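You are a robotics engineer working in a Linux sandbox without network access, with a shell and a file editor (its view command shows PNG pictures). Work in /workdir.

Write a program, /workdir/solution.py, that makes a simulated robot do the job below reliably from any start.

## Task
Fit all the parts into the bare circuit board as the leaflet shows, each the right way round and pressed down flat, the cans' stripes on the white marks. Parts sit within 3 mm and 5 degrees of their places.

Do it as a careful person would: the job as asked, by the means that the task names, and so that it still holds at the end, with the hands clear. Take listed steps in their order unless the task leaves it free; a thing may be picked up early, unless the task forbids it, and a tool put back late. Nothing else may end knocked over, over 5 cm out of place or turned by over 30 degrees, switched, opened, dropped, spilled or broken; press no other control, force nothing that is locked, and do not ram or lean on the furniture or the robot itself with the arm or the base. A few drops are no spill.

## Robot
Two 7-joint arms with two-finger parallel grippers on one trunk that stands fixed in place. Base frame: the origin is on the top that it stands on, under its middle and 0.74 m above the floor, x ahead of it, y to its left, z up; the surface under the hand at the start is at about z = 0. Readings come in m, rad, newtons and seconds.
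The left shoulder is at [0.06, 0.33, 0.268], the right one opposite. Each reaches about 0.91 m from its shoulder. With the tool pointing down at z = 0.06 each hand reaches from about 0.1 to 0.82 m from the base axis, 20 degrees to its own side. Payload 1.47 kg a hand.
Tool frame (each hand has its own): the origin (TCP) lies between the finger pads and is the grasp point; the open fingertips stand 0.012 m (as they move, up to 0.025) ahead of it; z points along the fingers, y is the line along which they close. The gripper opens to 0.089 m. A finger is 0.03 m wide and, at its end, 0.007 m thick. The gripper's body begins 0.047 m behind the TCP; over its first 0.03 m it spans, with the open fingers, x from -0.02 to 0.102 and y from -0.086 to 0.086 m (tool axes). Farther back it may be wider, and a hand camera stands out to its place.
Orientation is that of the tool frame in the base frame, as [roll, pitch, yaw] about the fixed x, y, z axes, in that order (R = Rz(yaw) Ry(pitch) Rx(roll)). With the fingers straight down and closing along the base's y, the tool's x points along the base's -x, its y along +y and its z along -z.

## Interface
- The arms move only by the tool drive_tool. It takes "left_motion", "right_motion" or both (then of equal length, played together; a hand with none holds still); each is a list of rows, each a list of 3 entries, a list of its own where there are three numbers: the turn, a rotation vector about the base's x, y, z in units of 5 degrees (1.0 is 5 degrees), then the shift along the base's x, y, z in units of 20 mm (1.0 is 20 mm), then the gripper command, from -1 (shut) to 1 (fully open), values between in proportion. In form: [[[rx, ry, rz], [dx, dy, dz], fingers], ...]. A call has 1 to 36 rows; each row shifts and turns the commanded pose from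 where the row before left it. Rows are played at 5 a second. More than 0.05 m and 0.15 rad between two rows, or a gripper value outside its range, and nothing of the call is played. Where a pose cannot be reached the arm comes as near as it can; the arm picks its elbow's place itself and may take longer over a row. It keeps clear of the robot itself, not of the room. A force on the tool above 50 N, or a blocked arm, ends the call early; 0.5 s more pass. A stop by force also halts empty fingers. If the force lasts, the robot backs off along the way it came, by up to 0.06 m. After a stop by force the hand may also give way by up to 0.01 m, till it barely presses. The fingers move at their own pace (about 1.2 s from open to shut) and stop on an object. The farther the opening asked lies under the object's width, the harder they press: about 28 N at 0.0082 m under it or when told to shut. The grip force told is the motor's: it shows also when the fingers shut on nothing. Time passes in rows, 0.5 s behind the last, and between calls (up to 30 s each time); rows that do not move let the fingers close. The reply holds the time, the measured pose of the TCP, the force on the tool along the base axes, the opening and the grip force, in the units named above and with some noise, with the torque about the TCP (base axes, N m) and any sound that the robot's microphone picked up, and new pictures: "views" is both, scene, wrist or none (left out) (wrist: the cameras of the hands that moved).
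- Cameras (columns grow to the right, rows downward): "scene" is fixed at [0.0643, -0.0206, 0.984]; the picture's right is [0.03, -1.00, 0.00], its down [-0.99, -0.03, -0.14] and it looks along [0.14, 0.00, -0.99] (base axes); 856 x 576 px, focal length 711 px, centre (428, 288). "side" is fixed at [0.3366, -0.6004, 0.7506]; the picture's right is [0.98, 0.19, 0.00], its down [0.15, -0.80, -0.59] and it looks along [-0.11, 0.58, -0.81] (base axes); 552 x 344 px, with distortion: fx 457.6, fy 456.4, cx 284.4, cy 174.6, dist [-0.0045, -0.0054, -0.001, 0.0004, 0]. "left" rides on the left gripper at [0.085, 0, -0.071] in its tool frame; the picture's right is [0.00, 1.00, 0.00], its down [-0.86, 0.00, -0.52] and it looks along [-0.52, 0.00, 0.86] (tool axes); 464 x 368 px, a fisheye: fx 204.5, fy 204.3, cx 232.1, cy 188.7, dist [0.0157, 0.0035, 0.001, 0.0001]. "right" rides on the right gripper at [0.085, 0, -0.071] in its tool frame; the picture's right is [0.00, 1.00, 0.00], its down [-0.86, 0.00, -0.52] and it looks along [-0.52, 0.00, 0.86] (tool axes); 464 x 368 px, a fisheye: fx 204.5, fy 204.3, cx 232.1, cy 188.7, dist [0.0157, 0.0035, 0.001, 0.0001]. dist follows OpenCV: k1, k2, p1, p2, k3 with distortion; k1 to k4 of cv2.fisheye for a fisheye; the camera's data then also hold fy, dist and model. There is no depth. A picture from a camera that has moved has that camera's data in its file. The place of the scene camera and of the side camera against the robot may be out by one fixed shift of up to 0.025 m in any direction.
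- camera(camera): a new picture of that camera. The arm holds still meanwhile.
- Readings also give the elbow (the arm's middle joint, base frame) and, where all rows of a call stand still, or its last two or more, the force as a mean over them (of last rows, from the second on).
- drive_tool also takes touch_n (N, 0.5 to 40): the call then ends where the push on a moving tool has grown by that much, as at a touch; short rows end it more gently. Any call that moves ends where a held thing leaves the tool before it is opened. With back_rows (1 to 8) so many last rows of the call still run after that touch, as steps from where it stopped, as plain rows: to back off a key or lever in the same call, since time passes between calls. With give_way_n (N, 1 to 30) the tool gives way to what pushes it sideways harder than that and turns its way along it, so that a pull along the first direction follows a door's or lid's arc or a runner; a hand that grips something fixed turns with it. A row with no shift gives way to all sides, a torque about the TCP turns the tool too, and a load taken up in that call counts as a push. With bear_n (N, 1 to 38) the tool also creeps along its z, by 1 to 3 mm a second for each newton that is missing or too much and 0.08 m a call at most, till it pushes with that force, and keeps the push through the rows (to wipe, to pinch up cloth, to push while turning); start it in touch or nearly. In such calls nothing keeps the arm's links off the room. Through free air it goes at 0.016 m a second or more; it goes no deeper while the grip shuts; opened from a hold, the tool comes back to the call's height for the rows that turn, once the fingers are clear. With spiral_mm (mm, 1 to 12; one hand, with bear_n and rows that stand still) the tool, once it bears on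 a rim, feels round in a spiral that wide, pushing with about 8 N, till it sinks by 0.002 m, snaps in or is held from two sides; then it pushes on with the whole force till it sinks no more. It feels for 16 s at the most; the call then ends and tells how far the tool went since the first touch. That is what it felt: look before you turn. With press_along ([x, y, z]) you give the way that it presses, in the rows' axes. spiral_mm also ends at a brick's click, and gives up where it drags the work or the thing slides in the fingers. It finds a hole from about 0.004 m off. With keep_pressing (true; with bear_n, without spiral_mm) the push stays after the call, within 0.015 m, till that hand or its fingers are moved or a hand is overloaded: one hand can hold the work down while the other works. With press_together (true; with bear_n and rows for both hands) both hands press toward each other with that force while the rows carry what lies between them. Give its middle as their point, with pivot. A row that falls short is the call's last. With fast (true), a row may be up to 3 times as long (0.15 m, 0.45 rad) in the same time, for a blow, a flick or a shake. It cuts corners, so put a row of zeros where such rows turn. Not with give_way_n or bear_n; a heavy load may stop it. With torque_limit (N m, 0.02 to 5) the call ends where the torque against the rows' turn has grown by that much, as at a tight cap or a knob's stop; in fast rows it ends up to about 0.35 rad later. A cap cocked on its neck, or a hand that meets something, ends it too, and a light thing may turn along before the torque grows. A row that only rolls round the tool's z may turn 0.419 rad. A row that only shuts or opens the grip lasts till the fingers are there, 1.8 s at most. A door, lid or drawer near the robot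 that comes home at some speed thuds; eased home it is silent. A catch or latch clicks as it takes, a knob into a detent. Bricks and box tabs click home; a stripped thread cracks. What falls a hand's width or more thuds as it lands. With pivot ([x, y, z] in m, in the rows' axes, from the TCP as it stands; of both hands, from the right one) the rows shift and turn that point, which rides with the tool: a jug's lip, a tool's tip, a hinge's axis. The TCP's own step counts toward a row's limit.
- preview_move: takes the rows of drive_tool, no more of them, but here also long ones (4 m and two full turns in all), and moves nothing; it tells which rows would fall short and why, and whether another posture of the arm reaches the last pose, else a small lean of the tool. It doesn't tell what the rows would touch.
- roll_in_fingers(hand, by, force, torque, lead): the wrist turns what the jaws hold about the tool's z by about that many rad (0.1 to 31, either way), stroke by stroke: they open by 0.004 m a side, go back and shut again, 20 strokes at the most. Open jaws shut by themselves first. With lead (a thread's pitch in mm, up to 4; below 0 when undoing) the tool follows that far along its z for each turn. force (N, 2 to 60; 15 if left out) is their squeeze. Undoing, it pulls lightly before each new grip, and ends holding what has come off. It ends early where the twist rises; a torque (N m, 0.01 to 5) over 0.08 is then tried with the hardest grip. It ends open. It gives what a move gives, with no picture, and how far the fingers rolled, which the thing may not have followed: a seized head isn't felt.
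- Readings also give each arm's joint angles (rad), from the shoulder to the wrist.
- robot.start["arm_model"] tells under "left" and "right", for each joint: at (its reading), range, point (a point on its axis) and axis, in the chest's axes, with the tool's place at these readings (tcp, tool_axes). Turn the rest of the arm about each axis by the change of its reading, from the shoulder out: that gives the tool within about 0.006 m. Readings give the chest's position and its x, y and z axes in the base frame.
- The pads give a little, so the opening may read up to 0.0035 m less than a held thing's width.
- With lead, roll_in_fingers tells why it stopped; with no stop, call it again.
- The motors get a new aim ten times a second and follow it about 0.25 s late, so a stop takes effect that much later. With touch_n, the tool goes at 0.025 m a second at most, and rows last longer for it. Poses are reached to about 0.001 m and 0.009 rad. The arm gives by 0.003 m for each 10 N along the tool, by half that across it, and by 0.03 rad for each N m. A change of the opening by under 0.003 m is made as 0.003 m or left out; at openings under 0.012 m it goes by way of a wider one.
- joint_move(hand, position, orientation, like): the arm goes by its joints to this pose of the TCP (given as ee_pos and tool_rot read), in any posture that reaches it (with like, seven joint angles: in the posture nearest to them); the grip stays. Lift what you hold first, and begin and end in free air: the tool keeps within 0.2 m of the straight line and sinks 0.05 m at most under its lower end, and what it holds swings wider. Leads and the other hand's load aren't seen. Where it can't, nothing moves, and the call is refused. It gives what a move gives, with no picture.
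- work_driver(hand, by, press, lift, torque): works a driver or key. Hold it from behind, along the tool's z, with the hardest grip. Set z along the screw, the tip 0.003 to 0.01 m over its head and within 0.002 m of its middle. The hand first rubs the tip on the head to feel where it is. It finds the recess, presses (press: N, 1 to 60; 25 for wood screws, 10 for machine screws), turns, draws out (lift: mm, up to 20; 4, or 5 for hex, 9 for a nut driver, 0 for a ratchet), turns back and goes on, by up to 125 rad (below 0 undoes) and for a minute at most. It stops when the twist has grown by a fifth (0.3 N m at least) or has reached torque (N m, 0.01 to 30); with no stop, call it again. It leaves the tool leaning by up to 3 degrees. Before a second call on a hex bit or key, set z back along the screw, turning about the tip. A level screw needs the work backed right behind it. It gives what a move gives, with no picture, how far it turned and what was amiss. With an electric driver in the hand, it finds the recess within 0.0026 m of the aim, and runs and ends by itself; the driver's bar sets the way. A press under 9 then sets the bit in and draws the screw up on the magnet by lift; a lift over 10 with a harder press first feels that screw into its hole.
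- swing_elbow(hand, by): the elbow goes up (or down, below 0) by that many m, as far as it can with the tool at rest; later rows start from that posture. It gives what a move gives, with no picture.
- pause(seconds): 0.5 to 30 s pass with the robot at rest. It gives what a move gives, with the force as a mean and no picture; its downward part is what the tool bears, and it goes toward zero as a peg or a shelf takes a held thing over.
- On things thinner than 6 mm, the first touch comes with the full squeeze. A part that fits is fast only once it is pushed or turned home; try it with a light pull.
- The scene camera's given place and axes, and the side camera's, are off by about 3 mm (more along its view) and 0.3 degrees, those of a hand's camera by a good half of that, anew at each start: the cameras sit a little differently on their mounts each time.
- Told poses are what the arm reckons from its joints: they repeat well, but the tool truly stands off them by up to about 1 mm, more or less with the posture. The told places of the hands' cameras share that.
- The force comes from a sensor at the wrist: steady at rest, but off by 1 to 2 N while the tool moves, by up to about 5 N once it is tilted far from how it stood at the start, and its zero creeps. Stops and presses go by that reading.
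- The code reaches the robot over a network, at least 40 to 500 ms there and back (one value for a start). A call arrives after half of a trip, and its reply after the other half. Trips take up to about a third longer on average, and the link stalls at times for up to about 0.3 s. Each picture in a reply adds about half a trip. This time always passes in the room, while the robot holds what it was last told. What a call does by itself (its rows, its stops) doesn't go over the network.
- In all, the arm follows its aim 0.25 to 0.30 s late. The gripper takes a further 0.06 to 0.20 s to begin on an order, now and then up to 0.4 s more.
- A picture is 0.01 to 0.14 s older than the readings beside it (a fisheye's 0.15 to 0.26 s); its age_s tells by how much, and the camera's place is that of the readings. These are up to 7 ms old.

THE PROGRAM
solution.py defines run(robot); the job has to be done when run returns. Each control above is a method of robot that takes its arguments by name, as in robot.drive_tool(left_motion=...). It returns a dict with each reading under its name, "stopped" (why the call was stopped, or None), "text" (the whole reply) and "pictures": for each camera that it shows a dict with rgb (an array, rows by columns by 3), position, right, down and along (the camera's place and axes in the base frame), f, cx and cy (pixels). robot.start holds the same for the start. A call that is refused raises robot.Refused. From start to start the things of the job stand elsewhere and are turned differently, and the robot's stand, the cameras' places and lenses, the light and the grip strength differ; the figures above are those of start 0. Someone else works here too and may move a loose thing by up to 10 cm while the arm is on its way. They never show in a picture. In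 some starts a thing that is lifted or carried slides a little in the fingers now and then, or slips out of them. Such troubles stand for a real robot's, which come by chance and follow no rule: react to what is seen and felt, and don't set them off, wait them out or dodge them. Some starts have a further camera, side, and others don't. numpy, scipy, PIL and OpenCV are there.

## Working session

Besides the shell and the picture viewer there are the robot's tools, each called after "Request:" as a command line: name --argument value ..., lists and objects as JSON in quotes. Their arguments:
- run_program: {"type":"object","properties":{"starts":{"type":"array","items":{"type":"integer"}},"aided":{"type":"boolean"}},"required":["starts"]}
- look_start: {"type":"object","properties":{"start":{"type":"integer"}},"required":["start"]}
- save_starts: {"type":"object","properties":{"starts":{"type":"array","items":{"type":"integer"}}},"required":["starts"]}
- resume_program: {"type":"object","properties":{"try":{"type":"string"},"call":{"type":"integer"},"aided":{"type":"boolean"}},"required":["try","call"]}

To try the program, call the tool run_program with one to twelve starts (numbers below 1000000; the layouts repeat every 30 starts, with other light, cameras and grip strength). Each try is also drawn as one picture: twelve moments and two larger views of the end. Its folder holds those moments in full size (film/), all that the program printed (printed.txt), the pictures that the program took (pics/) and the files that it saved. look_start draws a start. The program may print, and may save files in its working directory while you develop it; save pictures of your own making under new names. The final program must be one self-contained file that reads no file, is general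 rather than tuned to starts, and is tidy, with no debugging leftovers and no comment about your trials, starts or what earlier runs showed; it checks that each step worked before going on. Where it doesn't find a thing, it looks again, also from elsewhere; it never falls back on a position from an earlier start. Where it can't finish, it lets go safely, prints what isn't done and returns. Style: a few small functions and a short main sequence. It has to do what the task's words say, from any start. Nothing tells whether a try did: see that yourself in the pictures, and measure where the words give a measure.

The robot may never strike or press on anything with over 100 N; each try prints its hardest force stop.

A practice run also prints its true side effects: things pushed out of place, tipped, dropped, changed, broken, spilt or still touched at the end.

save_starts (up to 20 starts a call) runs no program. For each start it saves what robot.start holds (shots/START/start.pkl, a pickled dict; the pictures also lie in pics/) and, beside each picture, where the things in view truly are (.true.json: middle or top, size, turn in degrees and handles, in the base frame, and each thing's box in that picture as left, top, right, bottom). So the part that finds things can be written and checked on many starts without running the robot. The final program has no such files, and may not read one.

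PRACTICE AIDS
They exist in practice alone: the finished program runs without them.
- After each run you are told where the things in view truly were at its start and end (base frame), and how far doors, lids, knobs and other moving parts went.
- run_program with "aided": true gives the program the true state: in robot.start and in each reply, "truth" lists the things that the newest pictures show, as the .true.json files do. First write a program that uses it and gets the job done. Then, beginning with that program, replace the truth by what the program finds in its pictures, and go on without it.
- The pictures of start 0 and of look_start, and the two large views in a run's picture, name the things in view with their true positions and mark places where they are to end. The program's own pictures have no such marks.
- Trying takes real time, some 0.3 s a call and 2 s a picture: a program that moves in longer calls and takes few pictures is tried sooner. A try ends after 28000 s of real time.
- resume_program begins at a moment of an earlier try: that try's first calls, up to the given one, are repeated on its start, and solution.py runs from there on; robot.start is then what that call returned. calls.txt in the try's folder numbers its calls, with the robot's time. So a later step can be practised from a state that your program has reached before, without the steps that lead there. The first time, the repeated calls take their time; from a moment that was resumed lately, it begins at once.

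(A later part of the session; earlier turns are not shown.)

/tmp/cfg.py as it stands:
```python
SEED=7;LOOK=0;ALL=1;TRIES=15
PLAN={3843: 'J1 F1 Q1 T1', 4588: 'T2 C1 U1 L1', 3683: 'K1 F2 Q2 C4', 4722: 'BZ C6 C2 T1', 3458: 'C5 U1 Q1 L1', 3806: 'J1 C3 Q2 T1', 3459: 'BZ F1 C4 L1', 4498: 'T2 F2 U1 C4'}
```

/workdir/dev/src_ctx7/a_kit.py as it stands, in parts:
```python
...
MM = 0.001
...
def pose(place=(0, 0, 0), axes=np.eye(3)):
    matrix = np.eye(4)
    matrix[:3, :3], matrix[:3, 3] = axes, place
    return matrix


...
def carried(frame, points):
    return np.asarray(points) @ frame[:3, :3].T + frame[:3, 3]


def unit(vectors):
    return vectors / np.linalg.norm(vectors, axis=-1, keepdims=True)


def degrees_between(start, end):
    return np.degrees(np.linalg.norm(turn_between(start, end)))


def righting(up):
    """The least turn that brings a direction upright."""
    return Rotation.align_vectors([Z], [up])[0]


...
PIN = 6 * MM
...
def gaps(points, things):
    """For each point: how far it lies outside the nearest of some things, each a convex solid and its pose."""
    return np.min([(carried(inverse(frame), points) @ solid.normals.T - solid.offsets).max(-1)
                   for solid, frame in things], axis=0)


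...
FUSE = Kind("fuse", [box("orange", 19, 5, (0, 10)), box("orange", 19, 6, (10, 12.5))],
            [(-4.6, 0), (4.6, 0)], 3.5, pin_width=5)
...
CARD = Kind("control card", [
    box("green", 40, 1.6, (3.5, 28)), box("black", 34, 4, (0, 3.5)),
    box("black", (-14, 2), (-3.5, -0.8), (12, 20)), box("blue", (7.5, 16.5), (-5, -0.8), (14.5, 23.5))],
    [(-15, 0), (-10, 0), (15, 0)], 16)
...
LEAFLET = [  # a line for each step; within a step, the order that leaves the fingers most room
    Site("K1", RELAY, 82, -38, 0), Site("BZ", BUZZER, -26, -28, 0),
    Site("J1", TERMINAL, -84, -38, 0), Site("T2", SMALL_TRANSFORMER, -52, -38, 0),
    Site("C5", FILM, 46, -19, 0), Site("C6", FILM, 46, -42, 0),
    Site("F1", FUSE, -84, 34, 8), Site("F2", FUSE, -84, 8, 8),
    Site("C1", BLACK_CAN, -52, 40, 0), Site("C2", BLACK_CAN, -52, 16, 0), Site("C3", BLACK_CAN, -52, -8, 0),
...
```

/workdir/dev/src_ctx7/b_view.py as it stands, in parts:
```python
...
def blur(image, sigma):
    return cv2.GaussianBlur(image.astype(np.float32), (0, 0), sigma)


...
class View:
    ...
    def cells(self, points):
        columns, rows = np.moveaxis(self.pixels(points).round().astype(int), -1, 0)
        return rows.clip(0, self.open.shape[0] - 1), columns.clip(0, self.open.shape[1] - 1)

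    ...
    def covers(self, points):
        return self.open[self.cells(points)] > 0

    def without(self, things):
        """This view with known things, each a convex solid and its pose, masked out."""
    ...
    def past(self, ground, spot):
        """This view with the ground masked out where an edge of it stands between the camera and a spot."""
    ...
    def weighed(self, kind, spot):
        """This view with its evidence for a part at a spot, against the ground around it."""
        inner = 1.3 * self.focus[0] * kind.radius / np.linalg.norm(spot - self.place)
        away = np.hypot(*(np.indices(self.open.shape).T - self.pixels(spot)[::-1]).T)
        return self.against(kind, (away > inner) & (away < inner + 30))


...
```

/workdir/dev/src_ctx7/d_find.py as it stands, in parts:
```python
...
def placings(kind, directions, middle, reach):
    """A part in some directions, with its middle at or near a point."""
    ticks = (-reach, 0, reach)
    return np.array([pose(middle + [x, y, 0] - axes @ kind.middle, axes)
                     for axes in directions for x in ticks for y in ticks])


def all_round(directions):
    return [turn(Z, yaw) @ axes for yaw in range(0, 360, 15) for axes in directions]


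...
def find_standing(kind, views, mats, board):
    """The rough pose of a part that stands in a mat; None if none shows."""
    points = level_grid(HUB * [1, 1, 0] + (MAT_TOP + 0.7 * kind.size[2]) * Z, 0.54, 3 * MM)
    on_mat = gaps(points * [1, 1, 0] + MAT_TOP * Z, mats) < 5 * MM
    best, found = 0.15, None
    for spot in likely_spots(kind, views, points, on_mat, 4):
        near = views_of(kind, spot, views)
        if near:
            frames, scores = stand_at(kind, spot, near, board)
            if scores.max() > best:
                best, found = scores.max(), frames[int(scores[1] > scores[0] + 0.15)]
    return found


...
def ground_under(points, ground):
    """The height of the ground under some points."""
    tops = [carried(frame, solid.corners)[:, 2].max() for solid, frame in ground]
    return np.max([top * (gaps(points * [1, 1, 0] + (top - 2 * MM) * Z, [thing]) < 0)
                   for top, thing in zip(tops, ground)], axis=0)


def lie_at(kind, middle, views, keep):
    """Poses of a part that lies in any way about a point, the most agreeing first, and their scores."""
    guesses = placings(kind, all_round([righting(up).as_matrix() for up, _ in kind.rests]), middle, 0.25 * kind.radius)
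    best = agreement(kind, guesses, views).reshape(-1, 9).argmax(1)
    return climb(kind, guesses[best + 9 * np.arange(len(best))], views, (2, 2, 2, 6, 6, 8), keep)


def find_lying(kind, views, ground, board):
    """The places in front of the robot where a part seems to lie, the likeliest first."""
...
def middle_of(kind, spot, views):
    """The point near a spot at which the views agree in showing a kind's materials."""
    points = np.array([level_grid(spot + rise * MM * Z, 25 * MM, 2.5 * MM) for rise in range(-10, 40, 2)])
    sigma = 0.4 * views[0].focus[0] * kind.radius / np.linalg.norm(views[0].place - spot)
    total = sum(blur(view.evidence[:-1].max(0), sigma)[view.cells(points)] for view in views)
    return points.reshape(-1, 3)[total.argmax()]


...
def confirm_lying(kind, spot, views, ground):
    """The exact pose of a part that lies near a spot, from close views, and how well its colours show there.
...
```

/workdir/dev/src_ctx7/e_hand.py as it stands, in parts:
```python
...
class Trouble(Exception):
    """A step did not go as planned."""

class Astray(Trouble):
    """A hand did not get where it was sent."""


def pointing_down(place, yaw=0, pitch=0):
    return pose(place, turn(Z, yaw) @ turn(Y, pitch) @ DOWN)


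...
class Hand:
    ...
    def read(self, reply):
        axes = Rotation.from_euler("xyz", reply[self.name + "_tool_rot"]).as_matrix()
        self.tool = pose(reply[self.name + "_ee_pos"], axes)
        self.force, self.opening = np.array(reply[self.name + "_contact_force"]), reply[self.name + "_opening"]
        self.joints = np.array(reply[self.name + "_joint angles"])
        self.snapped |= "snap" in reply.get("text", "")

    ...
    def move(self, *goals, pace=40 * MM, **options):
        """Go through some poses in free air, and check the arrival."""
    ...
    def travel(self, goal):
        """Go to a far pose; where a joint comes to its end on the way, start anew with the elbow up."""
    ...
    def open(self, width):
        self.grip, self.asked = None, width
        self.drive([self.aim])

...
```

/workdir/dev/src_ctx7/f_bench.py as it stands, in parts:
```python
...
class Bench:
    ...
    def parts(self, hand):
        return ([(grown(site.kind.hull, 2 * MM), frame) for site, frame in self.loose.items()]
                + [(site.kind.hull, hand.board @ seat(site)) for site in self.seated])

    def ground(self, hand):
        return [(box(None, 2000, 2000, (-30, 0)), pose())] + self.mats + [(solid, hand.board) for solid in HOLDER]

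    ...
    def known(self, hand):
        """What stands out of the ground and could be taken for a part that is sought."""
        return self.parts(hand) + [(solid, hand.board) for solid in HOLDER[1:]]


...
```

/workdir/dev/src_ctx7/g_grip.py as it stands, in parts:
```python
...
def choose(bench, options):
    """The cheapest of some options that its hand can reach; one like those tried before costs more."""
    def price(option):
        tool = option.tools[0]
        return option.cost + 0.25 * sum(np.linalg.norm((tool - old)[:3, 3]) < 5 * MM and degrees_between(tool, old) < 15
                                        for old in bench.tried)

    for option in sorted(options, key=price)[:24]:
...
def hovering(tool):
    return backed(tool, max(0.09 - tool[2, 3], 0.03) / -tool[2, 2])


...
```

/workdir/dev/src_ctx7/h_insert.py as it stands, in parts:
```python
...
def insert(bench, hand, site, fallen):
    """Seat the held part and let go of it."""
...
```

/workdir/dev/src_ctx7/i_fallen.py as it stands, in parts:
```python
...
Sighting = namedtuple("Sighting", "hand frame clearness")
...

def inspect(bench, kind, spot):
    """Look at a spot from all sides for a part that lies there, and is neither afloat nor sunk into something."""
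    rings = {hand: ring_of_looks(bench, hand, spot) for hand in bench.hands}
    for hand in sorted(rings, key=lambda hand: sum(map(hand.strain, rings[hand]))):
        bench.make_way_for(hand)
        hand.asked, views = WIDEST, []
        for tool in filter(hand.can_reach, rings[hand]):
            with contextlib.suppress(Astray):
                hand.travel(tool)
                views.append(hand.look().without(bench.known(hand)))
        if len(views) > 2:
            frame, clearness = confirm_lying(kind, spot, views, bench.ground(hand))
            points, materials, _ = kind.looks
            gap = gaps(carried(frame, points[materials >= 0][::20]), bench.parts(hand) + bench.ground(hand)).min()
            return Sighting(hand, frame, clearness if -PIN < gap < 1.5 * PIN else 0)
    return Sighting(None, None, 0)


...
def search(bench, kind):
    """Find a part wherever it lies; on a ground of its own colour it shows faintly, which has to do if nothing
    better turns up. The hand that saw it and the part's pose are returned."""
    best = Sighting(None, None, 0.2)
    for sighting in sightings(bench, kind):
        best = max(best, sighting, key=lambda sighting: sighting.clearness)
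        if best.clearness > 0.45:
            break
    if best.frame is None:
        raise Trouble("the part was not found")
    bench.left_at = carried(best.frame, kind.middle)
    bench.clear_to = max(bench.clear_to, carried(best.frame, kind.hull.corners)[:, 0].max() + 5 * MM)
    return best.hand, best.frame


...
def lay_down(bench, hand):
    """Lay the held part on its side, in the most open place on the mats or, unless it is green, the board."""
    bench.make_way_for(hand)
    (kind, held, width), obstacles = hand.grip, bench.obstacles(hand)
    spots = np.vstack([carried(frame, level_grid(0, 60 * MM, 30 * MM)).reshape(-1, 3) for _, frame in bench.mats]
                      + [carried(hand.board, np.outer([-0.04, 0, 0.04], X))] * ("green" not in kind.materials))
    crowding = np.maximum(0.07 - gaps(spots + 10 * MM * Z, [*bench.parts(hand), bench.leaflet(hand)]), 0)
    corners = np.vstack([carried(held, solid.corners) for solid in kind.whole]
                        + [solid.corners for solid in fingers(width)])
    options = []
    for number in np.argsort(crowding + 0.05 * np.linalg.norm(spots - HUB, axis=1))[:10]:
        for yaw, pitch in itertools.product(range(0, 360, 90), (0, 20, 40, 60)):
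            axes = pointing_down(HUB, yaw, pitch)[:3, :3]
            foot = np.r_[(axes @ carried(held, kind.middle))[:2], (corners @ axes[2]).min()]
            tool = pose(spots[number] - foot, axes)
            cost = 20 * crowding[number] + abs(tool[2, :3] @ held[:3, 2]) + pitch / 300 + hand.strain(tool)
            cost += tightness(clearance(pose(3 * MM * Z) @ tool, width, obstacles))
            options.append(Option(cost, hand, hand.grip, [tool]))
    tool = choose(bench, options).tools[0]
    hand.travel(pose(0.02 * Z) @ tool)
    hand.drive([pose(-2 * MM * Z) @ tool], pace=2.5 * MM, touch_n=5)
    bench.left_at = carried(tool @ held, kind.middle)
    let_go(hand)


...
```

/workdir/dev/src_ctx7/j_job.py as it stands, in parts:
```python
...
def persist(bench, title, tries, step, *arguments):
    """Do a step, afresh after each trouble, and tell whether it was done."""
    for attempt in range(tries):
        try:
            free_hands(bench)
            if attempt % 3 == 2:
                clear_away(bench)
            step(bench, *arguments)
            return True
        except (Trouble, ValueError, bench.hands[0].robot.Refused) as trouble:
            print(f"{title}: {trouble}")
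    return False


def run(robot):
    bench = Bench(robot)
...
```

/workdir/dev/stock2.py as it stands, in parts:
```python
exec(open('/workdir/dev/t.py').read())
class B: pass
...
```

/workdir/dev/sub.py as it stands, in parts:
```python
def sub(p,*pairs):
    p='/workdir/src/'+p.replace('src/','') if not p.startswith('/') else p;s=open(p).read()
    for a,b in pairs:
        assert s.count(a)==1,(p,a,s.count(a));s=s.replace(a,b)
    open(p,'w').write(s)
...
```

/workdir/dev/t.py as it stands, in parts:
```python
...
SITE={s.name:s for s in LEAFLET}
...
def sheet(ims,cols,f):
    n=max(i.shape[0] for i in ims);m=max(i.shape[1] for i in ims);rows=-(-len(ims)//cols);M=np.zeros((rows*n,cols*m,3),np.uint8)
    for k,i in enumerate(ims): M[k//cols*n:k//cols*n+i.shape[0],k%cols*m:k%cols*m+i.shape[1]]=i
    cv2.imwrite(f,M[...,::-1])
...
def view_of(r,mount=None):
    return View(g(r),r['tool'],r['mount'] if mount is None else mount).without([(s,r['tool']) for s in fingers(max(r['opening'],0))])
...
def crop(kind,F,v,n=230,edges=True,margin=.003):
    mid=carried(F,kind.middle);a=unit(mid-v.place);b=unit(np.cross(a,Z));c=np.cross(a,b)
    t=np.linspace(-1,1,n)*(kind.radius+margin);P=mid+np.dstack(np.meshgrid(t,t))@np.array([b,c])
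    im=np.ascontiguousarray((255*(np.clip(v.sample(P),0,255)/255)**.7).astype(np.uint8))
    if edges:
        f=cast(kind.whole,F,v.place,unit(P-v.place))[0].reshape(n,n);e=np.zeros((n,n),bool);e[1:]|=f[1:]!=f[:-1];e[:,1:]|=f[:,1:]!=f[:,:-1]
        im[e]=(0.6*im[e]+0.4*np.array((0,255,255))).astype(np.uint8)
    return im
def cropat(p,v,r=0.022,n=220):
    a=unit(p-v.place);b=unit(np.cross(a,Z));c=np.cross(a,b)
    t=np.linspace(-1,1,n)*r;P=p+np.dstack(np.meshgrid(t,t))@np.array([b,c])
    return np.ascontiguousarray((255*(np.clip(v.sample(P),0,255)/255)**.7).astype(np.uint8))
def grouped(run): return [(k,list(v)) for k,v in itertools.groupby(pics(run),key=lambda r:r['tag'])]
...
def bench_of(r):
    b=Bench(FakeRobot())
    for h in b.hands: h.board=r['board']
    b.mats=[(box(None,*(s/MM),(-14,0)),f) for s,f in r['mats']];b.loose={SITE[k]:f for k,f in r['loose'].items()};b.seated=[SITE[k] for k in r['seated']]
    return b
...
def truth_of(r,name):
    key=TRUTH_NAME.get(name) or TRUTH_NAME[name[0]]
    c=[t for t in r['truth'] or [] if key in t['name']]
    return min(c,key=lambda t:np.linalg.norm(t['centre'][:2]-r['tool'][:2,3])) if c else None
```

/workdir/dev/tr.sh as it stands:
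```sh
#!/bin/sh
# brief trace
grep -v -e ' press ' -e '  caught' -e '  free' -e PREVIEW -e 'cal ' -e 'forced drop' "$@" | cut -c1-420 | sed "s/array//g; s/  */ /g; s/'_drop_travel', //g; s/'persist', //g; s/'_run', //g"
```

```bash
cd /workdir && sed -n 109,175p runs/038_start10/trace.txt | dev/tr.sh | cut -c1-260; cat > /tmp/ex.py <<'E'
import pickle,sys
for run,names in (('038_start10',('U1',)),('038_start13',('F1',)),('038_start27',('Q1','Q2','F1'))):
    L=pickle.load(open('/workdir/runs/%s/log.pkl'%run,'rb'))
    K=[r for r in L if r['tag'][0] in names and (r['tag'][1]=='inspect' or run=='038_start10')]
    K=K[:150];print(run,len(L),len(K));pickle.dump(K,open('/tmp/%s.pkl'%run,'wb'));del L,K
E
python3 /tmp/ex.py
```

```text
[ 806] ===== U1 call 511
[ 812] choose left [(0.12, 'l', 250, 40, '*'), (0.15, 'l', 250, 40), (0.15, 'l', 250, 40)] 0.12
[ 826] confirm [ 259.6 -223.3 14. ][0. 0. 0.] -> [ 260.7 -222.8 14. ][-0. -0. 0.]
[ 836] closed 40.0 40.1 [-0.7 0. 0.8] [ 0.1 -0.2 -0.3] 
[ 839] DROPPED at [204.7 -34.1 131.1]
[ 859] spots [[181.0, -194.0, 14.0], [179.0, -201.0, 5.0], [235.0, 49.0, 20.0], [281.0, -71.0, 22.0]]
[ 896] lying 6 1.79 (([ 181.5, -192.7, 15.6]), 'z', ([ 2.1, 100. , -0. ]), 'x', ([-99.7, 2.1, 7. ])) [('green contro', 179.0, 90, [181.0, -196.0, 16.0])]
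[ 896] choose left [(0.86, 'l', 166, 40, '*'), (1.29, 'r', 316, 40), (1.38, 'l', 166, 40)] 0.86
[ 941] STOPPED 567 stopped in row 10 (left hand): the force on the tool changed by as much as was asked; the commanded pose now lies on the row's line, as far along as t
[ 945] TROUBLE the fingers did not close on the part as planned [(([ 182. , -210.3, 39.8]), ([ 0.1, -0.6, -0.2])), (([ 175.2, -212.5, 43.7]), ([-9.3, 0.1, 8.7])), 5.4] [] ['fit', 'take_lying', 'pick_up', 'close_on']
[ 990] lying 6 -0.16 (([ 175.6, -195.6, 25.5]), 'z', ([ 0., -0., 100.]), 'x', ([ -3., 100., 0.])) [('green contro', -177.0, 90, [172.0, -195.0, 20.0])]
[1044] spots [[271.0, -105.0, 22.0], [281.0, -56.0, 22.0], [235.0, -129.0, 35.0]]
[1092] lying 6 0.36 (([253.6, -86.5, 49. ]), 'z', ([ 72.3, -67.9, 12.7]), 'x', ([61.8, 71.8, 32. ])) []
[1157] lying 6 -0.14 (([280.4, -64.6, 21.1]), 'z', ([-25.2, -96.8, -0. ]), 'x', ([ 96.6, -25.1, 7. ])) []
[1229] lying 6 0.03 (([ 256.1, -104.3, 23. ]), 'z', ([-36.7, -93. , 0. ]), 'x', ([ 92.8, -36.6, 7. ])) []
[1352] spots []
[1352] choose left [(1.0, 'l', 25, 40, '*'), (1.0, 'l', 205, 40), (1.01, 'l', 25, 40)] 1.0
[1400] TROUBLE the fingers did not close on the part as planned [(([249.1, -92. , 69.4]), ([ 0.2, -0.3, 0. ])), (([248.8, -92.2, 69.3]), ([ 0.2, -0.3, 0.1])), 0.0] [] ['fit', 'take_lying', 'pick_up', 'close_on']
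[1435] lying 6 0.44 (([249.4, -73.6, 57.1]), 'z', ([88.4, 5.9, 46.4]), 'x', ([-9.8, 99.3, 6.1])) []
[1487] spots [[287.0, -24.0, 15.0], [495.0, -143.0, 10.0], [242.0, 48.0, 21.0]]
[1524] lying 6 0.17 (([282.7, -45.3, 15.3]), 'z', ([-34.5, -92.9, 13.3]), 'x', ([ 63.9, -12.8, 75.9])) []
[1604] lying 6 0.23 (([244.6, 10.7, 60. ]), 'z', ([98.7, -7.1, 14.4]), 'x', ([ 7.8, 99.6, -4.6])) [('orange blade', -90.0, 1, [253.0, 54.0, 31.0]), ('black can ca', -90.0, 0, [237.0, 22.0, 30.0])]
[1721] spots []
[1721] TROUBLE the part was not found [] ['fit', 'search']
[1757] lying 6 0.50 (([253.7, -73. , 54.1]), 'z', ([54.2, 4.2, 83.9]), 'x', ([-2.7, 99.9, -3.2])) []
[1809] spots [[288.0, -24.0, 14.0], [273.0, -105.0, 19.0], [497.0, -142.0, 11.0], [242.0, 50.0, 19.0]]
[1846] lying 6 0.11 (([286.6, -47. , 13.6]), 'z', ([95.1, 5.1, 30.4]), 'x', ([-3.6, 99.8, -5.5])) []
[1911] lying 6 0.41 (([258.4, -87. , 50.5]), 'z', ([91.9, 1.3, 39.3]), 'x', ([-5.7, 99.3, 10.2])) []
[2040] spots []
[2040] TROUBLE the part was not found [] ['fit', 'search']
[2075] lying 6 0.31 (([254.3, -76.9, 52.2]), 'z', ([91.4, 0.3, 40.5]), 'x', ([ 0.2, 100. , -1.1])) []
[2127] spots [[287.0, -19.0, 15.0], [496.0, -143.0, 10.0]]
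[2164] lying 6 0.08 (([286.4, -62. , 22.1]), 'z', ([-92.5, 0.8, 38.1]), 'x', ([ 0.4, -100. , 3. ])) []
[2291] spots []
[2291] TROUBLE the part was not found [] ['fit', 'search']
[2326] lying 6 0.26 (([250.4, -76.8, 55.8]), 'z', ([97.2, 19.2, 13.7]), 'x', ([-18.5, 98.1, -6.3])) []
[2378] spots [[288.0, -26.0, 16.0], [272.0, -115.0, 20.0], [241.0, 47.0, 22.0], [494.0, -142.0, 15.0]]
[2415] lying 6 0.17 (([287.1, -47.7, 11.9]), 'z', ([-97.2, -2.4, -23.5]), 'x', ([ 1.1, -99.8, 6. ])) []
[2480] lying 6 0.48 (([263.9, -94.3, 45.2]), 'z', ([63.7, 20.7, 74.3]), 'x', ([ -9.8, 97.7, -18.8])) []
[2546] lying 6 0.04 (([249.3, 11.4, 60.3]), 'z', ([ 96. , -10.7, -25.8]), 'x', ([ 7.2, 98.7, -14.1])) [('orange blade', -90.0, 1, [253.0, 54.0, 31.0]), ('black can ca', -90.0, 0, [237.0, 22.0, 30.0])]
[2667] spots []
[2667] TROUBLE the part was not found [] ['fit', 'search']
[2703] lying 6 0.35 (([250.4, -74.6, 56.4]), 'z', ([94. , 13.1, 31.5]), 'x', ([-11. , 99. , -8.3])) []
[2754] spots [[287.0, -33.0, 15.0], [494.0, -143.0, 10.0]]
[2791] lying 6 0.17 (([286.6, -46.4, 13.5]), 'z', ([92.7, 5.4, 37. ]), 'x', ([-5.5, 99.8, -0.8])) []
[2919] spots []
[2919] TROUBLE the part was not found [] ['fit', 'search']
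[2955] lying 6 0.30 (([251.4, -74.5, 54.9]), 'z', ([ 90.8, -18.2, 37.8]), 'x', ([21.7, 97.5, -5.3])) []
[3006] spots [[287.0, -27.0, 18.0], [496.0, -143.0, 10.0], [230.0, 61.0, 17.0]]
[3044] lying 6 0.26 (([286.3, -46.2, 14.2]), 'z', ([76.8, 1.1, 64. ]), 'x', ([ 15.3, 96.8, -20.1])) []
[3125] lying 6 0.39 (([240.2, 49.4, 23.2]), 'z', ([-98.1, -19.4, -0. ]), 'x', ([ 19.4, -97.9, 7. ])) [('green termin', -90.0, 0, [207.0, 54.0, 26.0]), ('orange blade', -90.0, 1, [253.0, 54.0, 31.0])]
[3242] spots []
[3242] choose left [(2.3, 'l', 158, 34, '*'), (2.31, 'r', 143, 34), (2.45, 'l', 158, 34)] 2.3
[3280] STOPPED 1758 stopped in row 4 (left hand): the force on the tool changed by as much as was asked; the commanded pose now lies on the row's line, as far along as th
[3281] STOPPED 1759 stopped in row 3 (left hand): the force on the tool changed by as much as was asked; the commanded pose now lies on the row's line, as far along as th
[3287] heard: pop
[3287] TROUBLE the fingers did not close on the part as planned [(([245.2, 43.4, 56.7]), ([ 0.6, -0.3, -0.1])), (([251.6, 42.5, 62.7]), ([12.2, 4.9, 12.1])), 8.2] [] ['fit', 'take_lying', 'pick_up', 'close_on']
[3326] lying 6 0.46 (([252.9, 56.5, 16.3]), 'z', ([ 3.5, -99.5, -9.3]), 'x', ([99.9, 3.6, -1. ])) [('orange blade', -90.0, 10, [253.0, 53.0, 34.0])]
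[3378] spots [[266.0, -105.0, 26.0], [277.0, -65.0, 26.0], [485.0, -175.0, 9.0]]
[3415] lying 6 0.34 (([258.3, -87.5, 52.7]), 'z', ([-99.2, 0.2, -12.4]), 'x', ([ 2.6, -97.4, -22.5])) []
[3480] lying 6 -0.01 (([253.7, -45.3, 62.1]), 'z', ([-98.2, 16.1, -9.8]), 'x', ([-15.4, -98.5, -7.3])) []
[3620] spots []
[3620] TROUBLE the part was not found [] ['fit', 'search']
[3656] lying 6 0.58 (([242.2, 51.9, 12.1]), 'z', ([-87. , -0.9, -49.3]), 'x', ([ 19.8, -92.2, -33.2])) [('orange blade', -90.0, 10, [253.0, 53.0, 34.0])]
[3702] spots [[267.0, -108.0, 23.0], [275.0, -67.0, 30.0], [231.0, 61.0, 31.0], [485.0, -173.0, 5.0]]
[3737] lying 6 0.30 (([257.4, -87.7, 54.7]), 'z', ([-98.6, -14.1, 8.8]), 'x', ([ 14.5, -98.9, 3.7])) []
038_start10 624 150
038_start13 550 42
038_start27 859 150
```

```bash
cd /workdir && export OMP_NUM_THREADS=1 OPENBLAS_NUM_THREADS=1 && cat > /tmp/a.py <<'E'
exec(open('/workdir/dev/t.py').read())
L=pickle.load(open('/tmp/038_start10.pkl','rb'))
G=[(k,list(v)) for k,v in itertools.groupby(L,key=lambda r:r['tag'])]
print([(k[1],len(v),round(v[0]['time'])) for k,v in G])
rs=[r for r in L if 945<r['time']<991]
b=bench_of(rs[0]);h=b.hands[0];spot=np.array([181.5,-192.7,15.6])*MM
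views=[view_of(r).without(b.known(h)) for r in rs]
ims=[cropat(spot,v,.045,230) for v in views]
def mk(v):
    a=unit(spot-v.place);bb=unit(np.cross(a,Z));c=np.cross(a,bb)
    t=np.linspace(-1,1,230)*.045;P=spot+np.dstack(np.meshgrid(t,t))@np.array([bb,c])
    w=v.past(b.ground(h),spot).weighed(CARD,spot);E=w.evidence[:-1].max(0)[w.cells(P)]
    im=np.repeat(np.clip((E+2)*64,0,255).astype(np.uint8)[...,None],3,2);im[~w.covers(P)]=(60,0,0);return im
ims+=[mk(v) for v in views]
sheet(ims,len(views),'v/a.png')
print([ (carried(f,s.corners).min(0)*1000,carried(f,s.corners).max(0)*1000) for s,f in b.mats])
E
python3 /tmp/a.py
```

```text
[('take_standing', 1, 826), ('look_round', 3, 848), ('inspect', 12, 872), ('look_round', 3, 1033), ('inspect', 18, 1068), ('look_round', 18, 1277), ('inspect', 6, 1413), ('look_round', 3, 1476), ('inspect', 13, 1500), ('look_round', 18, 1646), ('inspect', 6, 1735), ('look_round', 3, 1798), ('inspect', 13, 1822), ('look_round', 18, 1965), ('inspect', 6, 2053), ('look_round', 3, 2116), ('inspect', 6, 2140)]
[(array([174.5, 129.5,   0. ]), array([356.5, 320.5,  14. ])), (array([ 173. , -380.5,    0. ]), array([ 355. , -189.5,   14. ]))]
```

View /workdir/v/a.png

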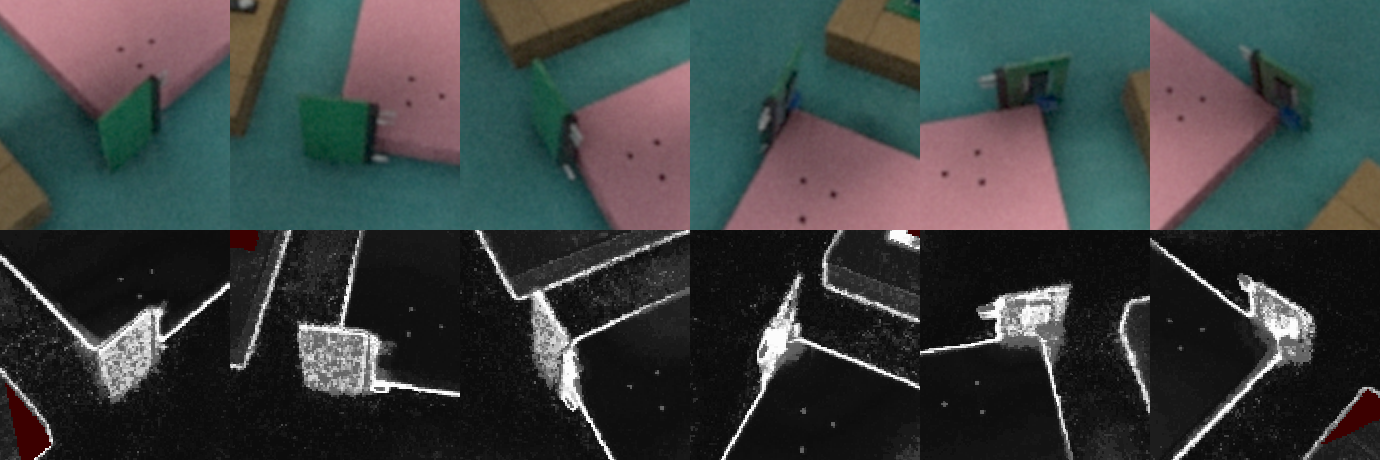

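```bash
cd /workdir && export OMP_NUM_THREADS=1 OPENBLAS_NUM_THREADS=1 && cat dev/sub.py && cat > /tmp/e.py <<'E'
import sys;sys.path.insert(0,'/workdir/dev')
from sub import *
sub('d_find.py',
 ("best, found = 0.15, None","best, found = 0.03, None"),
 ("""    guesses = placings(kind, all_round([righting(up).as_matrix() for up, _ in kind.rests]), middle, 0.25 * kind.radius)
""","""    ups = [up for up, _ in kind.rests]
    ups += [up for up in (X, -X, Y, -Y, -Z) if (np.array(ups) @ up).max() < 0.9]  # it may lean on something
    guesses = placings(kind, all_round([righting(up).as_matrix() for up in ups]), middle, 0.25 * kind.radius)
"""),
 ("blur(view.evidence[:-1].max(0), sigma)","blur(view.evidence.max(0), sigma)"))
sub('e_hand.py',
 ('''class Astray(Trouble):
    """A hand did not get where it was sent."""
''','''class Astray(Trouble):
    """A hand did not get where it was sent."""


class Missing(Trouble):
    """A part was found nowhere on the bench."""
'''))
sub('g_grip.py',
 ("""        return option.cost + 0.25 * sum(np.linalg.norm((tool - old)[:3, 3]) < 5 * MM and degrees_between(tool, old) < 15
                                        for old in bench.tried)
""","""        repeats = sum(np.linalg.norm((tool - old)[:3, 3]) < 5 * MM and degrees_between(tool, old) < 15 for old in bench.tried)
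        return option.cost + 0.25 * repeats ** 2
"""))
sub('i_fallen.py',
 ('''def inspect(bench, kind, spot):
    """Look at a spot from all sides for a part that lies there, and is neither afloat nor sunk into something."""
''','''def doubt(bench, hand, kind, frame):
    """How much it tells against a part's pose that it is sunk into something, afloat, or up on other parts."""
    points, materials, _ = kind.looks
    points, things = carried(frame, points[materials >= 0][::20]), bench.parts(hand) + bench.ground(hand)
    if gaps(points.mean(0), things) < -1.5 * MM or not -PIN < gaps(points, things).min() < 1.5 * PIN:
        return np.inf
    return 0.4 * (gaps(points, bench.ground(hand)).min() > 1.5 * PIN)


def inspect(bench, kind, spot):
    """Look at a spot from all sides for a part that lies there."""
'''),
 ("""            points, materials, _ = kind.looks
            gap = gaps(carried(frame, points[materials >= 0][::20]), bench.parts(hand) + bench.ground(hand)).min()
            return Sighting(hand, frame, clearness if -PIN < gap < 1.5 * PIN else 0)
""","""            return Sighting(hand, frame, clearness - doubt(bench, hand, kind, frame))
"""),
 ('raise Trouble("the part was not found")','raise Missing("the part was not found")'),
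 ("""    tool = choose(bench, options).tools[0]
    hand.travel(pose(0.02 * Z) @ tool)
""","""    tool = choose(bench, options).tools[0]
    hand.travel(hovering(pose(0.02 * Z) @ tool))
    hand.move(pose(0.02 * Z) @ tool, pace=10 * MM, touch_n=8)
"""))
sub('j_job.py',
 ('''    """Do a step, afresh after each trouble, and tell whether it was done."""
    for attempt in range(tries):
''','''    """Do a step, afresh after each trouble, and tell whether it was done."""
    vain_searches = 0
    for attempt in range(tries):
'''),
 ("""            print(f"{title}: {trouble}")
""","""            print(f"{title}: {trouble}")
            vain_searches += isinstance(trouble, Missing)
            if vain_searches == 3:
                break
"""))
E
python3 /tmp/e.py && cat > /tmp/a.py <<'E'
exec(open('/workdir/dev/t.py').read())
for k in {s.kind for s in LEAFLET}:
    ups=[up for up,_ in k.rests];print(k.name,len(ups),[up for up in (X,-X,Y,-Y,-Z) if (np.array(ups)@up).max()<.9])
L=pickle.load(open('/tmp/038_start10.pkl','rb'))
rs=[r for r in L if 945<r['time']<991]
b=bench_of(rs[0]);h=b.hands[0];spot=np.array([181.5,-192.7,15.6])*MM
views=[view_of(r).without(b.known(h)) for r in rs]
F,C=confirm_lying(CARD,spot,views,b.ground(h));print(C,doubt(b,h,CARD,F),carried(F,CARD.middle)*1000,F[:3,:3])
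ims=[crop(CARD,F,v,200,margin=.007) for v in views]
rs=[r for r in L if 1033<=r['time']<1045];print(len(rs))
print(np.array(find_lying(CARD,[view_of(r).without(b.known(h)) for r in rs],b.ground(h),h.board))*1000)
rs=[r for r in L if 1277<=r['time']<1353];print(len(rs))
print(np.array(find_lying(CARD,[view_of(r).without(b.known(h)) for r in rs],b.ground(h),h.board))*1000)
rs=[r for r in L if 1068<=r['time']<1093]
F,C=confirm_lying(CARD,np.array([271,-105,22])*MM,[view_of(r).without(b.known(h)) for r in rs],b.ground(h));print(C,doubt(b,h,CARD,F),carried(F,CARD.middle)*1000)
L=pickle.load(open('/tmp/038_start13.pkl','rb'))
for i in range(0,len(L),6):
    rs=L[i:i+6];b=bench_of(rs[0]);h=b.hands[0];spot=np.r_[np.mean([r['tool'][:2,3] for r in rs],0),0];spot[2]=ground_under(spot,b.ground(h))+FUSE.size.min()/2
    views=[view_of(r).without(b.known(h)) for r in rs]
    F,C=confirm_lying(FUSE,spot,views,b.ground(h));print(spot*1000,C,doubt(b,h,FUSE,F),carried(F,FUSE.middle)*1000,truth_of(rs[-1],'F1')['centre'])
    if i==0: ims+=[crop(FUSE,F,v,200,margin=.007) for v in views]
sheet(ims,6,'v/a.png')
E
time python3 /tmp/a.py
```

```text
def sub(p,*pairs):
    p='/workdir/src/'+p.replace('src/','') if not p.startswith('/') else p;s=open(p).read()
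    for a,b in pairs:
        assert s.count(a)==1,(p,a,s.count(a));s=s.replace(a,b)
    open(p,'w').write(s)
def between(p,a,b,new):
    p='/workdir/src/'+p.replace('src/','');s=open(p).read();i=s.index(a);j=s.index(b,i) if b else len(s)
    open(p,'w').write(s[:i]+new+s[j:])
buzzer 17 []
relay 9 []
heat sink 7 []
large transformer 11 []
film capacitor 7 []
control card 3 [array([1., 0., 0.]), array([-1., -0., -0.]), array([-0., -0., -1.])]
fuse 7 []
brown can 16 []
terminal 7 []
inductor 11 []
small transformer 15 []
black can 14 []
0.46003057080103027 0.0 [ 172.6  -191.86   19.74] [[-0.14 -0.99 -0.05]
 [-0.   -0.05  1.  ]
 [-0.99  0.14  0.  ]]
3
[[ 274.65 -108.29   24.62]
 [ 284.24  -55.22   19.17]
 [ 173.28 -192.46   19.72]]
18
[]
0.34055037177681663 inf [260.03 -87.75  51.78]
[276.13 140.22  17.  ] 0.731348828977893 0.0 [275.24 139.29  23.86] [0.275, 0.144, 0.023]
[276.47 140.83  17.  ] 0.7083336518618292 0.0 [274.95 139.46  24.39] [0.275, 0.144, 0.023]
[276.03 140.88  17.  ] 0.7768931846401835 0.0 [274.99 139.55  24.28] [0.275, 0.144, 0.023]
[276.2 141.1  17. ] 0.7280094833374023 0.0 [275.05 139.63  24.23] [0.275, 0.144, 0.023]
[170.3  70.3   3. ] -0.33286417350567205 0.0 [202.15  57.03  30.6 ] [0.275, 0.144, 0.023]
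[274.35 136.1   17.  ] 0.6901281102498372 0.0 [275.11 139.22  24.22] [0.275, 0.144, 0.023]
[204.07 193.75  17.  ] 1.178420092134371 0.0 [204.33 194.83  23.79] [0.201, 0.196, 0.023]
real	1m53.319s
user	1m50.896s
sys	0m2.354s
```

View /workdir/v/a.png

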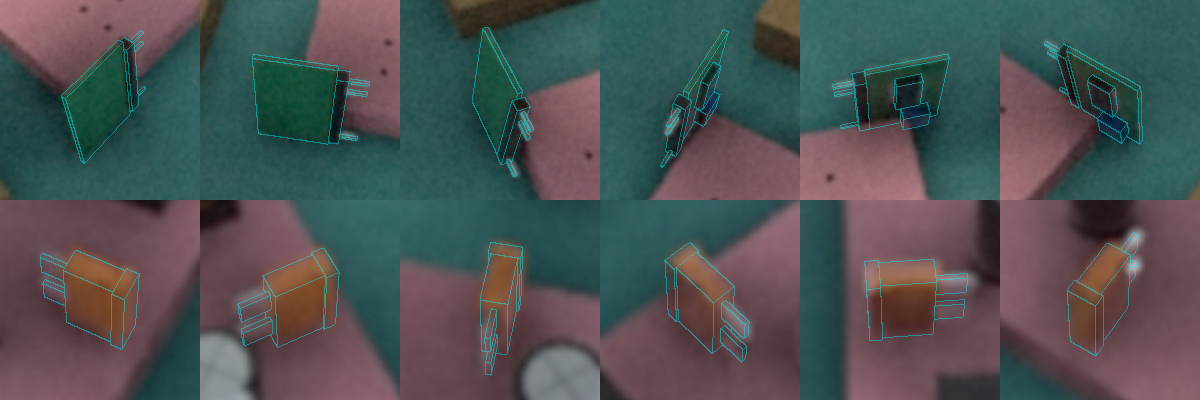

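```bash
cd /workdir && export OMP_NUM_THREADS=1 OPENBLAS_NUM_THREADS=1 && cat dev/plan.py && cat > dev/mid.py <<'E'
exec(open('/workdir/dev/t.py').read())
old=pickle.load(open('/workdir/dev/lying.pkl','rb'));worst=[]
for run in sorted({k[0] for k in old}):
  for gi,((name,caller),rs) in enumerate(grouped(run)):
    if (run,gi) not in old: continue
    b=bench_of(rs[0]);h=b.hands[0];kind=SITE[name].kind;spot=np.r_[np.mean([r['tool'][:2,3] for r in rs],0),0];spot[2]=ground_under(spot,b.ground(h))+kind.size.min()/2
    views=[view_of(r).without(b.known(h)).past(b.ground(h),spot).weighed(kind,spot) for r in rs];m=carried(old[run,gi],kind.middle)
    new=middle_of(kind,spot,views)
    for v in views: v.evidence=v.evidence[:-1]
    prev=middle_of(kind,spot,views)
    print(run[-2:],name,'%.1f %.1f'%(np.linalg.norm(prev-m)*1000,np.linalg.norm(new-m)*1000),'d%.1f'%doubt(b,h,kind,old[run,gi]),end=' | ')
E
time python3 dev/mid.py
```

```text
import pickle,sys
# usage: plan.py "SEED=1;..." start:names ...
plan={round(pickle.load(open('/workdir/shots/%d/start.pkl'%(int(a.split(':')[0])%30),'rb'))['left_ee_pos'][0]*1e4):a.split(':')[1] for a in sys.argv[2:]}
open('/tmp/cfg.py','w').write(sys.argv[1]+'\nPLAN=%r\n'%plan)
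t4 K1 2.0 2.0 d0.0 | t4 C1 1.9 2.5 d0.0 | t4 Q1 3.0 3.0 d0.0 | Traceback (most recent call last):
  File "/workdir/dev/mid.py", line 4, in <module>
    for gi,((name,caller),rs) in enumerate(grouped(run)):
                                           ~~~~~~~^^^^^
  File "<string>", line 67, in grouped
  File "<string>", line 6, in pics
FileNotFoundError: [Errno 2] No such file or directory: '/workdir/runs/028_start5/log.pkl'

real	0m0.989s
user	0m0.798s
sys	0m0.072s
```

```bash
cd /workdir && export OMP_NUM_THREADS=1 OPENBLAS_NUM_THREADS=1 && ls -la runs/*/log.pkl | awk '{print $5/1e6,$9}' | tr '\n' ' '; df -h /workdir | tail -1; cat > dev/mid.py <<'E'
exec(open('/workdir/dev/t.py').read())
for run in sys.argv[1:]:
  G=[]
  for (name,caller),rs in grouped(run):
    if caller!='inspect': continue
    for r in rs:
        if G and G[-1][0]==name and np.linalg.norm(G[-1][1][-1]['tool'][:2,3]-r['tool'][:2,3])<.003 and len(G[-1][1])<6: G[-1][1].append(r)
        else: G.append((name,[r]))
  for name,rs in G:
    T=truth_of(rs[-1],name)
    if len(rs)<4 or not T or np.linalg.norm(T['centre'][:2]-rs[0]['tool'][:2,3])>.02: continue
    b=bench_of(rs[0]);h=b.hands[0];kind=SITE[name].kind;spot=np.r_[np.mean([r['tool'][:2,3] for r in rs],0),0];spot[2]=ground_under(spot,b.ground(h))+kind.size.min()/2
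    views=[view_of(r).without(b.known(h)).past(b.ground(h),spot).weighed(kind,spot) for r in rs];m=np.array(T['centre'])
    new=middle_of(kind,spot,views)
    for v in views: v.evidence=v.evidence[:-1]
    prev=middle_of(kind,spot,views)
    print(run[-2:],name,'%.0f %.0f'%(np.linalg.norm(prev-m)*1000,np.linalg.norm(new-m)*1000),end=' | ')
E
time python3 dev/mid.py $(ls -d runs/03[3578]_*/log.pkl | cut -d/ -f2 | grep -v -e 038_start10 -e 038_start13 -e 038_start27)
```

```text
7.73291 runs/004_start0/log.pkl 21.1442 runs/005_start0/log.pkl 4.90799 runs/006_start0/log.pkl 4.04308 runs/008_start0/log.pkl 18.7674 runs/013_start0/log.pkl 18.7669 runs/013_start1/log.pkl 18.7856 runs/013_start2/log.pkl 18.7779 runs/013_start3/log.pkl 36.1218 runs/014_start4/log.pkl 37.7195 runs/014_start5/log.pkl 35.7755 runs/014_start6/log.pkl 38.7491 runs/014_start7/log.pkl 38.7575 runs/014_start8/log.pkl 38.2234 runs/014_start9/log.pkl 6.71117 runs/015_start0/log.pkl 0.516144 runs/015_start10/log.pkl 9.29319 runs/015_start11/log.pkl 2.58076 runs/015_start12/log.pkl 3.61342 runs/015_start13/log.pkl 6.71087 runs/015_start14/log.pkl 5.67882 runs/015_start15/log.pkl 2.0647 runs/015_start16/log.pkl 2.0648 runs/015_start17/log.pkl 4.12973 runs/015_start18/log.pkl 5e-06 runs/015_start19/log.pkl 1.54832 runs/015_start30/log.pkl 38.1882 runs/016_start4/log.pkl 30.9757 runs/017_start5/log.pkl 30.9757 runs/017_start6/log.pkl 30.9757 runs/017_start9/log.pkl 25.7788 runs/018_start1/log.pkl 26.8103 runs/018_start2/log.pkl 5e-06 runs/019_start1/log.pkl 5e-06 runs/019_start2/log.pkl 5e-06 runs/019_start3/log.pkl 5e-06 runs/019_start7/log.pkl 22.1698 runs/020_start1/log.pkl 22.6853 runs/020_start2/log.pkl 22.17 runs/020_start7/log.pkl 5e-06 runs/024_start1/log.pkl 23.2009 runs/025_start1/log.pkl 14.4352 runs/026_start3/log.pkl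 32.9984 runs/028_start4/log.pkl 37.6397 runs/028_start8/log.pkl 13.404 runs/029_start6/log.pkl 5e-06 runs/030_start6/log.pkl 29.9043 runs/031_start7/log.pkl 31.9668 runs/032_start0/log.pkl 31.4511 runs/032_start20/log.pkl 31.4511 runs/032_start21/log.pkl 32.4828 runs/033_start8/log.pkl 34.0299 runs/035_start6/log.pkl 14.4353 runs/036_start4/log.pkl 14.4353 runs/036_start5/log.pkl 14.4353 runs/036_start6/log.pkl 14.4353 runs/036_start7/log.pkl 14.4353 runs/036_start8/log.pkl 14.435 runs/036_start9/log.pkl 35.0597 runs/037_start11/log.pkl 31.9657 runs/037_start14/log.pkl 22.1698 runs/037_start15/log.pkl 22.1698 runs/037_start18/log.pkl 22.1698 runs/037_start22/log.pkl 35.5761 runs/037_start23/log.pkl 28.8731 runs/037_start24/log.pkl 27.8415 runs/037_start25/log.pkl 22.1698 runs/037_start26/log.pkl 22.6854 runs/037_start3/log.pkl 18.5536 runs/038_start1/log.pkl 321.727 runs/038_start10/log.pkl 55.1675 runs/038_start12/log.pkl 283.571 runs/038_start13/log.pkl 67.5422 runs/038_start16/log.pkl 442.889 runs/038_start27/log.pkl 47.4336 runs/038_start28/log.pkl 78.3694 runs/038_start29/log.pkl /dev/vda        252G  5.4G   76G   7% /
t8 C2 2 3 | t8 C2 3 2 | t6 C2 2 2 | t6 C4 4 4 | 11 C3 3 4 | 11 C3 1 1 | 11 C3 3 3 | 14 C4 2 5 | 14 C4 2 2 | 23 C5 4 4 | 23 C5 4 4 | 23 C5 3 3 | 24 T2 3 3 | 25 U1 3 5 | 12 J1 3 3 | 12 C3 3 3 | 12 Q2 2 6 | 12 Q2 3 3 | 16 T2 3 3 | 16 F2 2 3 | 16 U1 3 2 | 16 U1 4 2 | 16 U1 3 3 | 16 U1 4 2 | 16 U1 4 1 | 16 U1 5 5 | 16 C4 11 13 | 16 C4 4 4 | 28 T2 2 2 | 28 C1 10 12 | 28 U1 4 4 | 28 L1 11 5 | 28 L1 5 6 | 29 K1 4 4 | 29 F2 3 3 | 29 F2 3 3 | 29 C4 2 8 | 29 C4 4 7 | 
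real	0m4.836s
user	0m3.969s
sys	0m0.318s
```

```bash
cd /workdir && export OMP_NUM_THREADS=1 OPENBLAS_NUM_THREADS=1 && cat > /tmp/e.py <<'E'
import sys;sys.path.insert(0,'/workdir/dev')
from sub import *
sub('d_find.py',("blur(view.evidence.max(0), sigma)","blur(view.evidence[:-1].max(0) + 1.5 * view.open, sigma)"))
E
python3 /tmp/e.py; cat > /tmp/a.py <<'E'
exec(open('/workdir/dev/t.py').read())
L=pickle.load(open('/tmp/038_start13.pkl','rb'))
for i in range(0,len(L),6):
    rs=L[i:i+6];b=bench_of(rs[0]);h=b.hands[0];spot=np.r_[np.mean([r['tool'][:2,3] for r in rs],0),0];spot[2]=ground_under(spot,b.ground(h))+FUSE.size.min()/2
    views=[view_of(r).without(b.known(h)).past(b.ground(h),spot).weighed(FUSE,spot) for r in rs]
    print(middle_of(FUSE,spot,views)*1000,truth_of(rs[-1],'F1')['centre'])
E
python3 /tmp/a.py; python3 dev/mid.py 038_start12 038_start29 038_start16 038_start28; echo; python3 dev/plan.py "SEED=11;LOOK=0;ALL=1;TRIES=8" "1:T2 F2 C4" "27:J1 F1 Q1" "10:U1 C5" "13:BZ F1 L1" "17:K1 C2 T1" "19:C6 U1 Q2" "22:J1 C1 C3" "26:BZ T2 Q1"; cat /tmp/cfg.py; ./build.sh dev/z0.py /tmp/cfg.py dev/zdrop.py; rm -f runs/038_start{10,13,27}/log.pkl; rm -rf runs/038_start{10,13,27}/pics
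```

```text
[276.13 137.72  27.  ] [0.275, 0.144, 0.023]
[273.97 138.33  27.  ] [0.275, 0.144, 0.023]
[276.03 138.38  27.  ] [0.275, 0.144, 0.023]
[273.7 138.6  27. ] [0.275, 0.144, 0.023]
[195.3  60.3  21. ] [0.275, 0.144, 0.023]
[274.35 138.6   27.  ] [0.275, 0.144, 0.023]
[204.07 193.75  25.  ] [0.201, 0.196, 0.023]
12 J1 3 3 | 12 C3 3 3 | 12 Q2 8 8 | 12 Q2 3 3 | 29 K1 4 4 | 
SEED=11;LOOK=0;ALL=1;TRIES=8
PLAN={4722: 'T2 F2 C4', 3843: 'J1 F1 Q1', 3458: 'U1 C5', 3459: 'BZ F1 L1', 4459: 'K1 C2 T1', 4223: 'C6 U1 Q2', 3909: 'J1 C1 C3', 4062: 'BZ T2 Q1'}
1669 solution.pyTraceback (most recent call last):
  File "/workdir/dev/mid.py", line 16, in <module>
    prev=middle_of(kind,spot,views)
  File "/workdir/src/d_find.py", line 129, in middle_of
    total = sum(blur(view.evidence[:-1].max(0) + 1.5 * view.open, sigma)[view.cells(points)] for view in views)
  File "/workdir/src/d_find.py", line 129, in <genexpr>
    total = sum(blur(view.evidence[:-1].max(0) + 1.5 * view.open, sigma)[view.cells(points)] for view in views)
                     ~~~~~~~~~~~~~~~~~~~~~~^^^
    return umr_maximum(a, axis, None, out, keepdims, initial, where)
ValueError: zero-size array to reduction operation maximum which has no identity
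```

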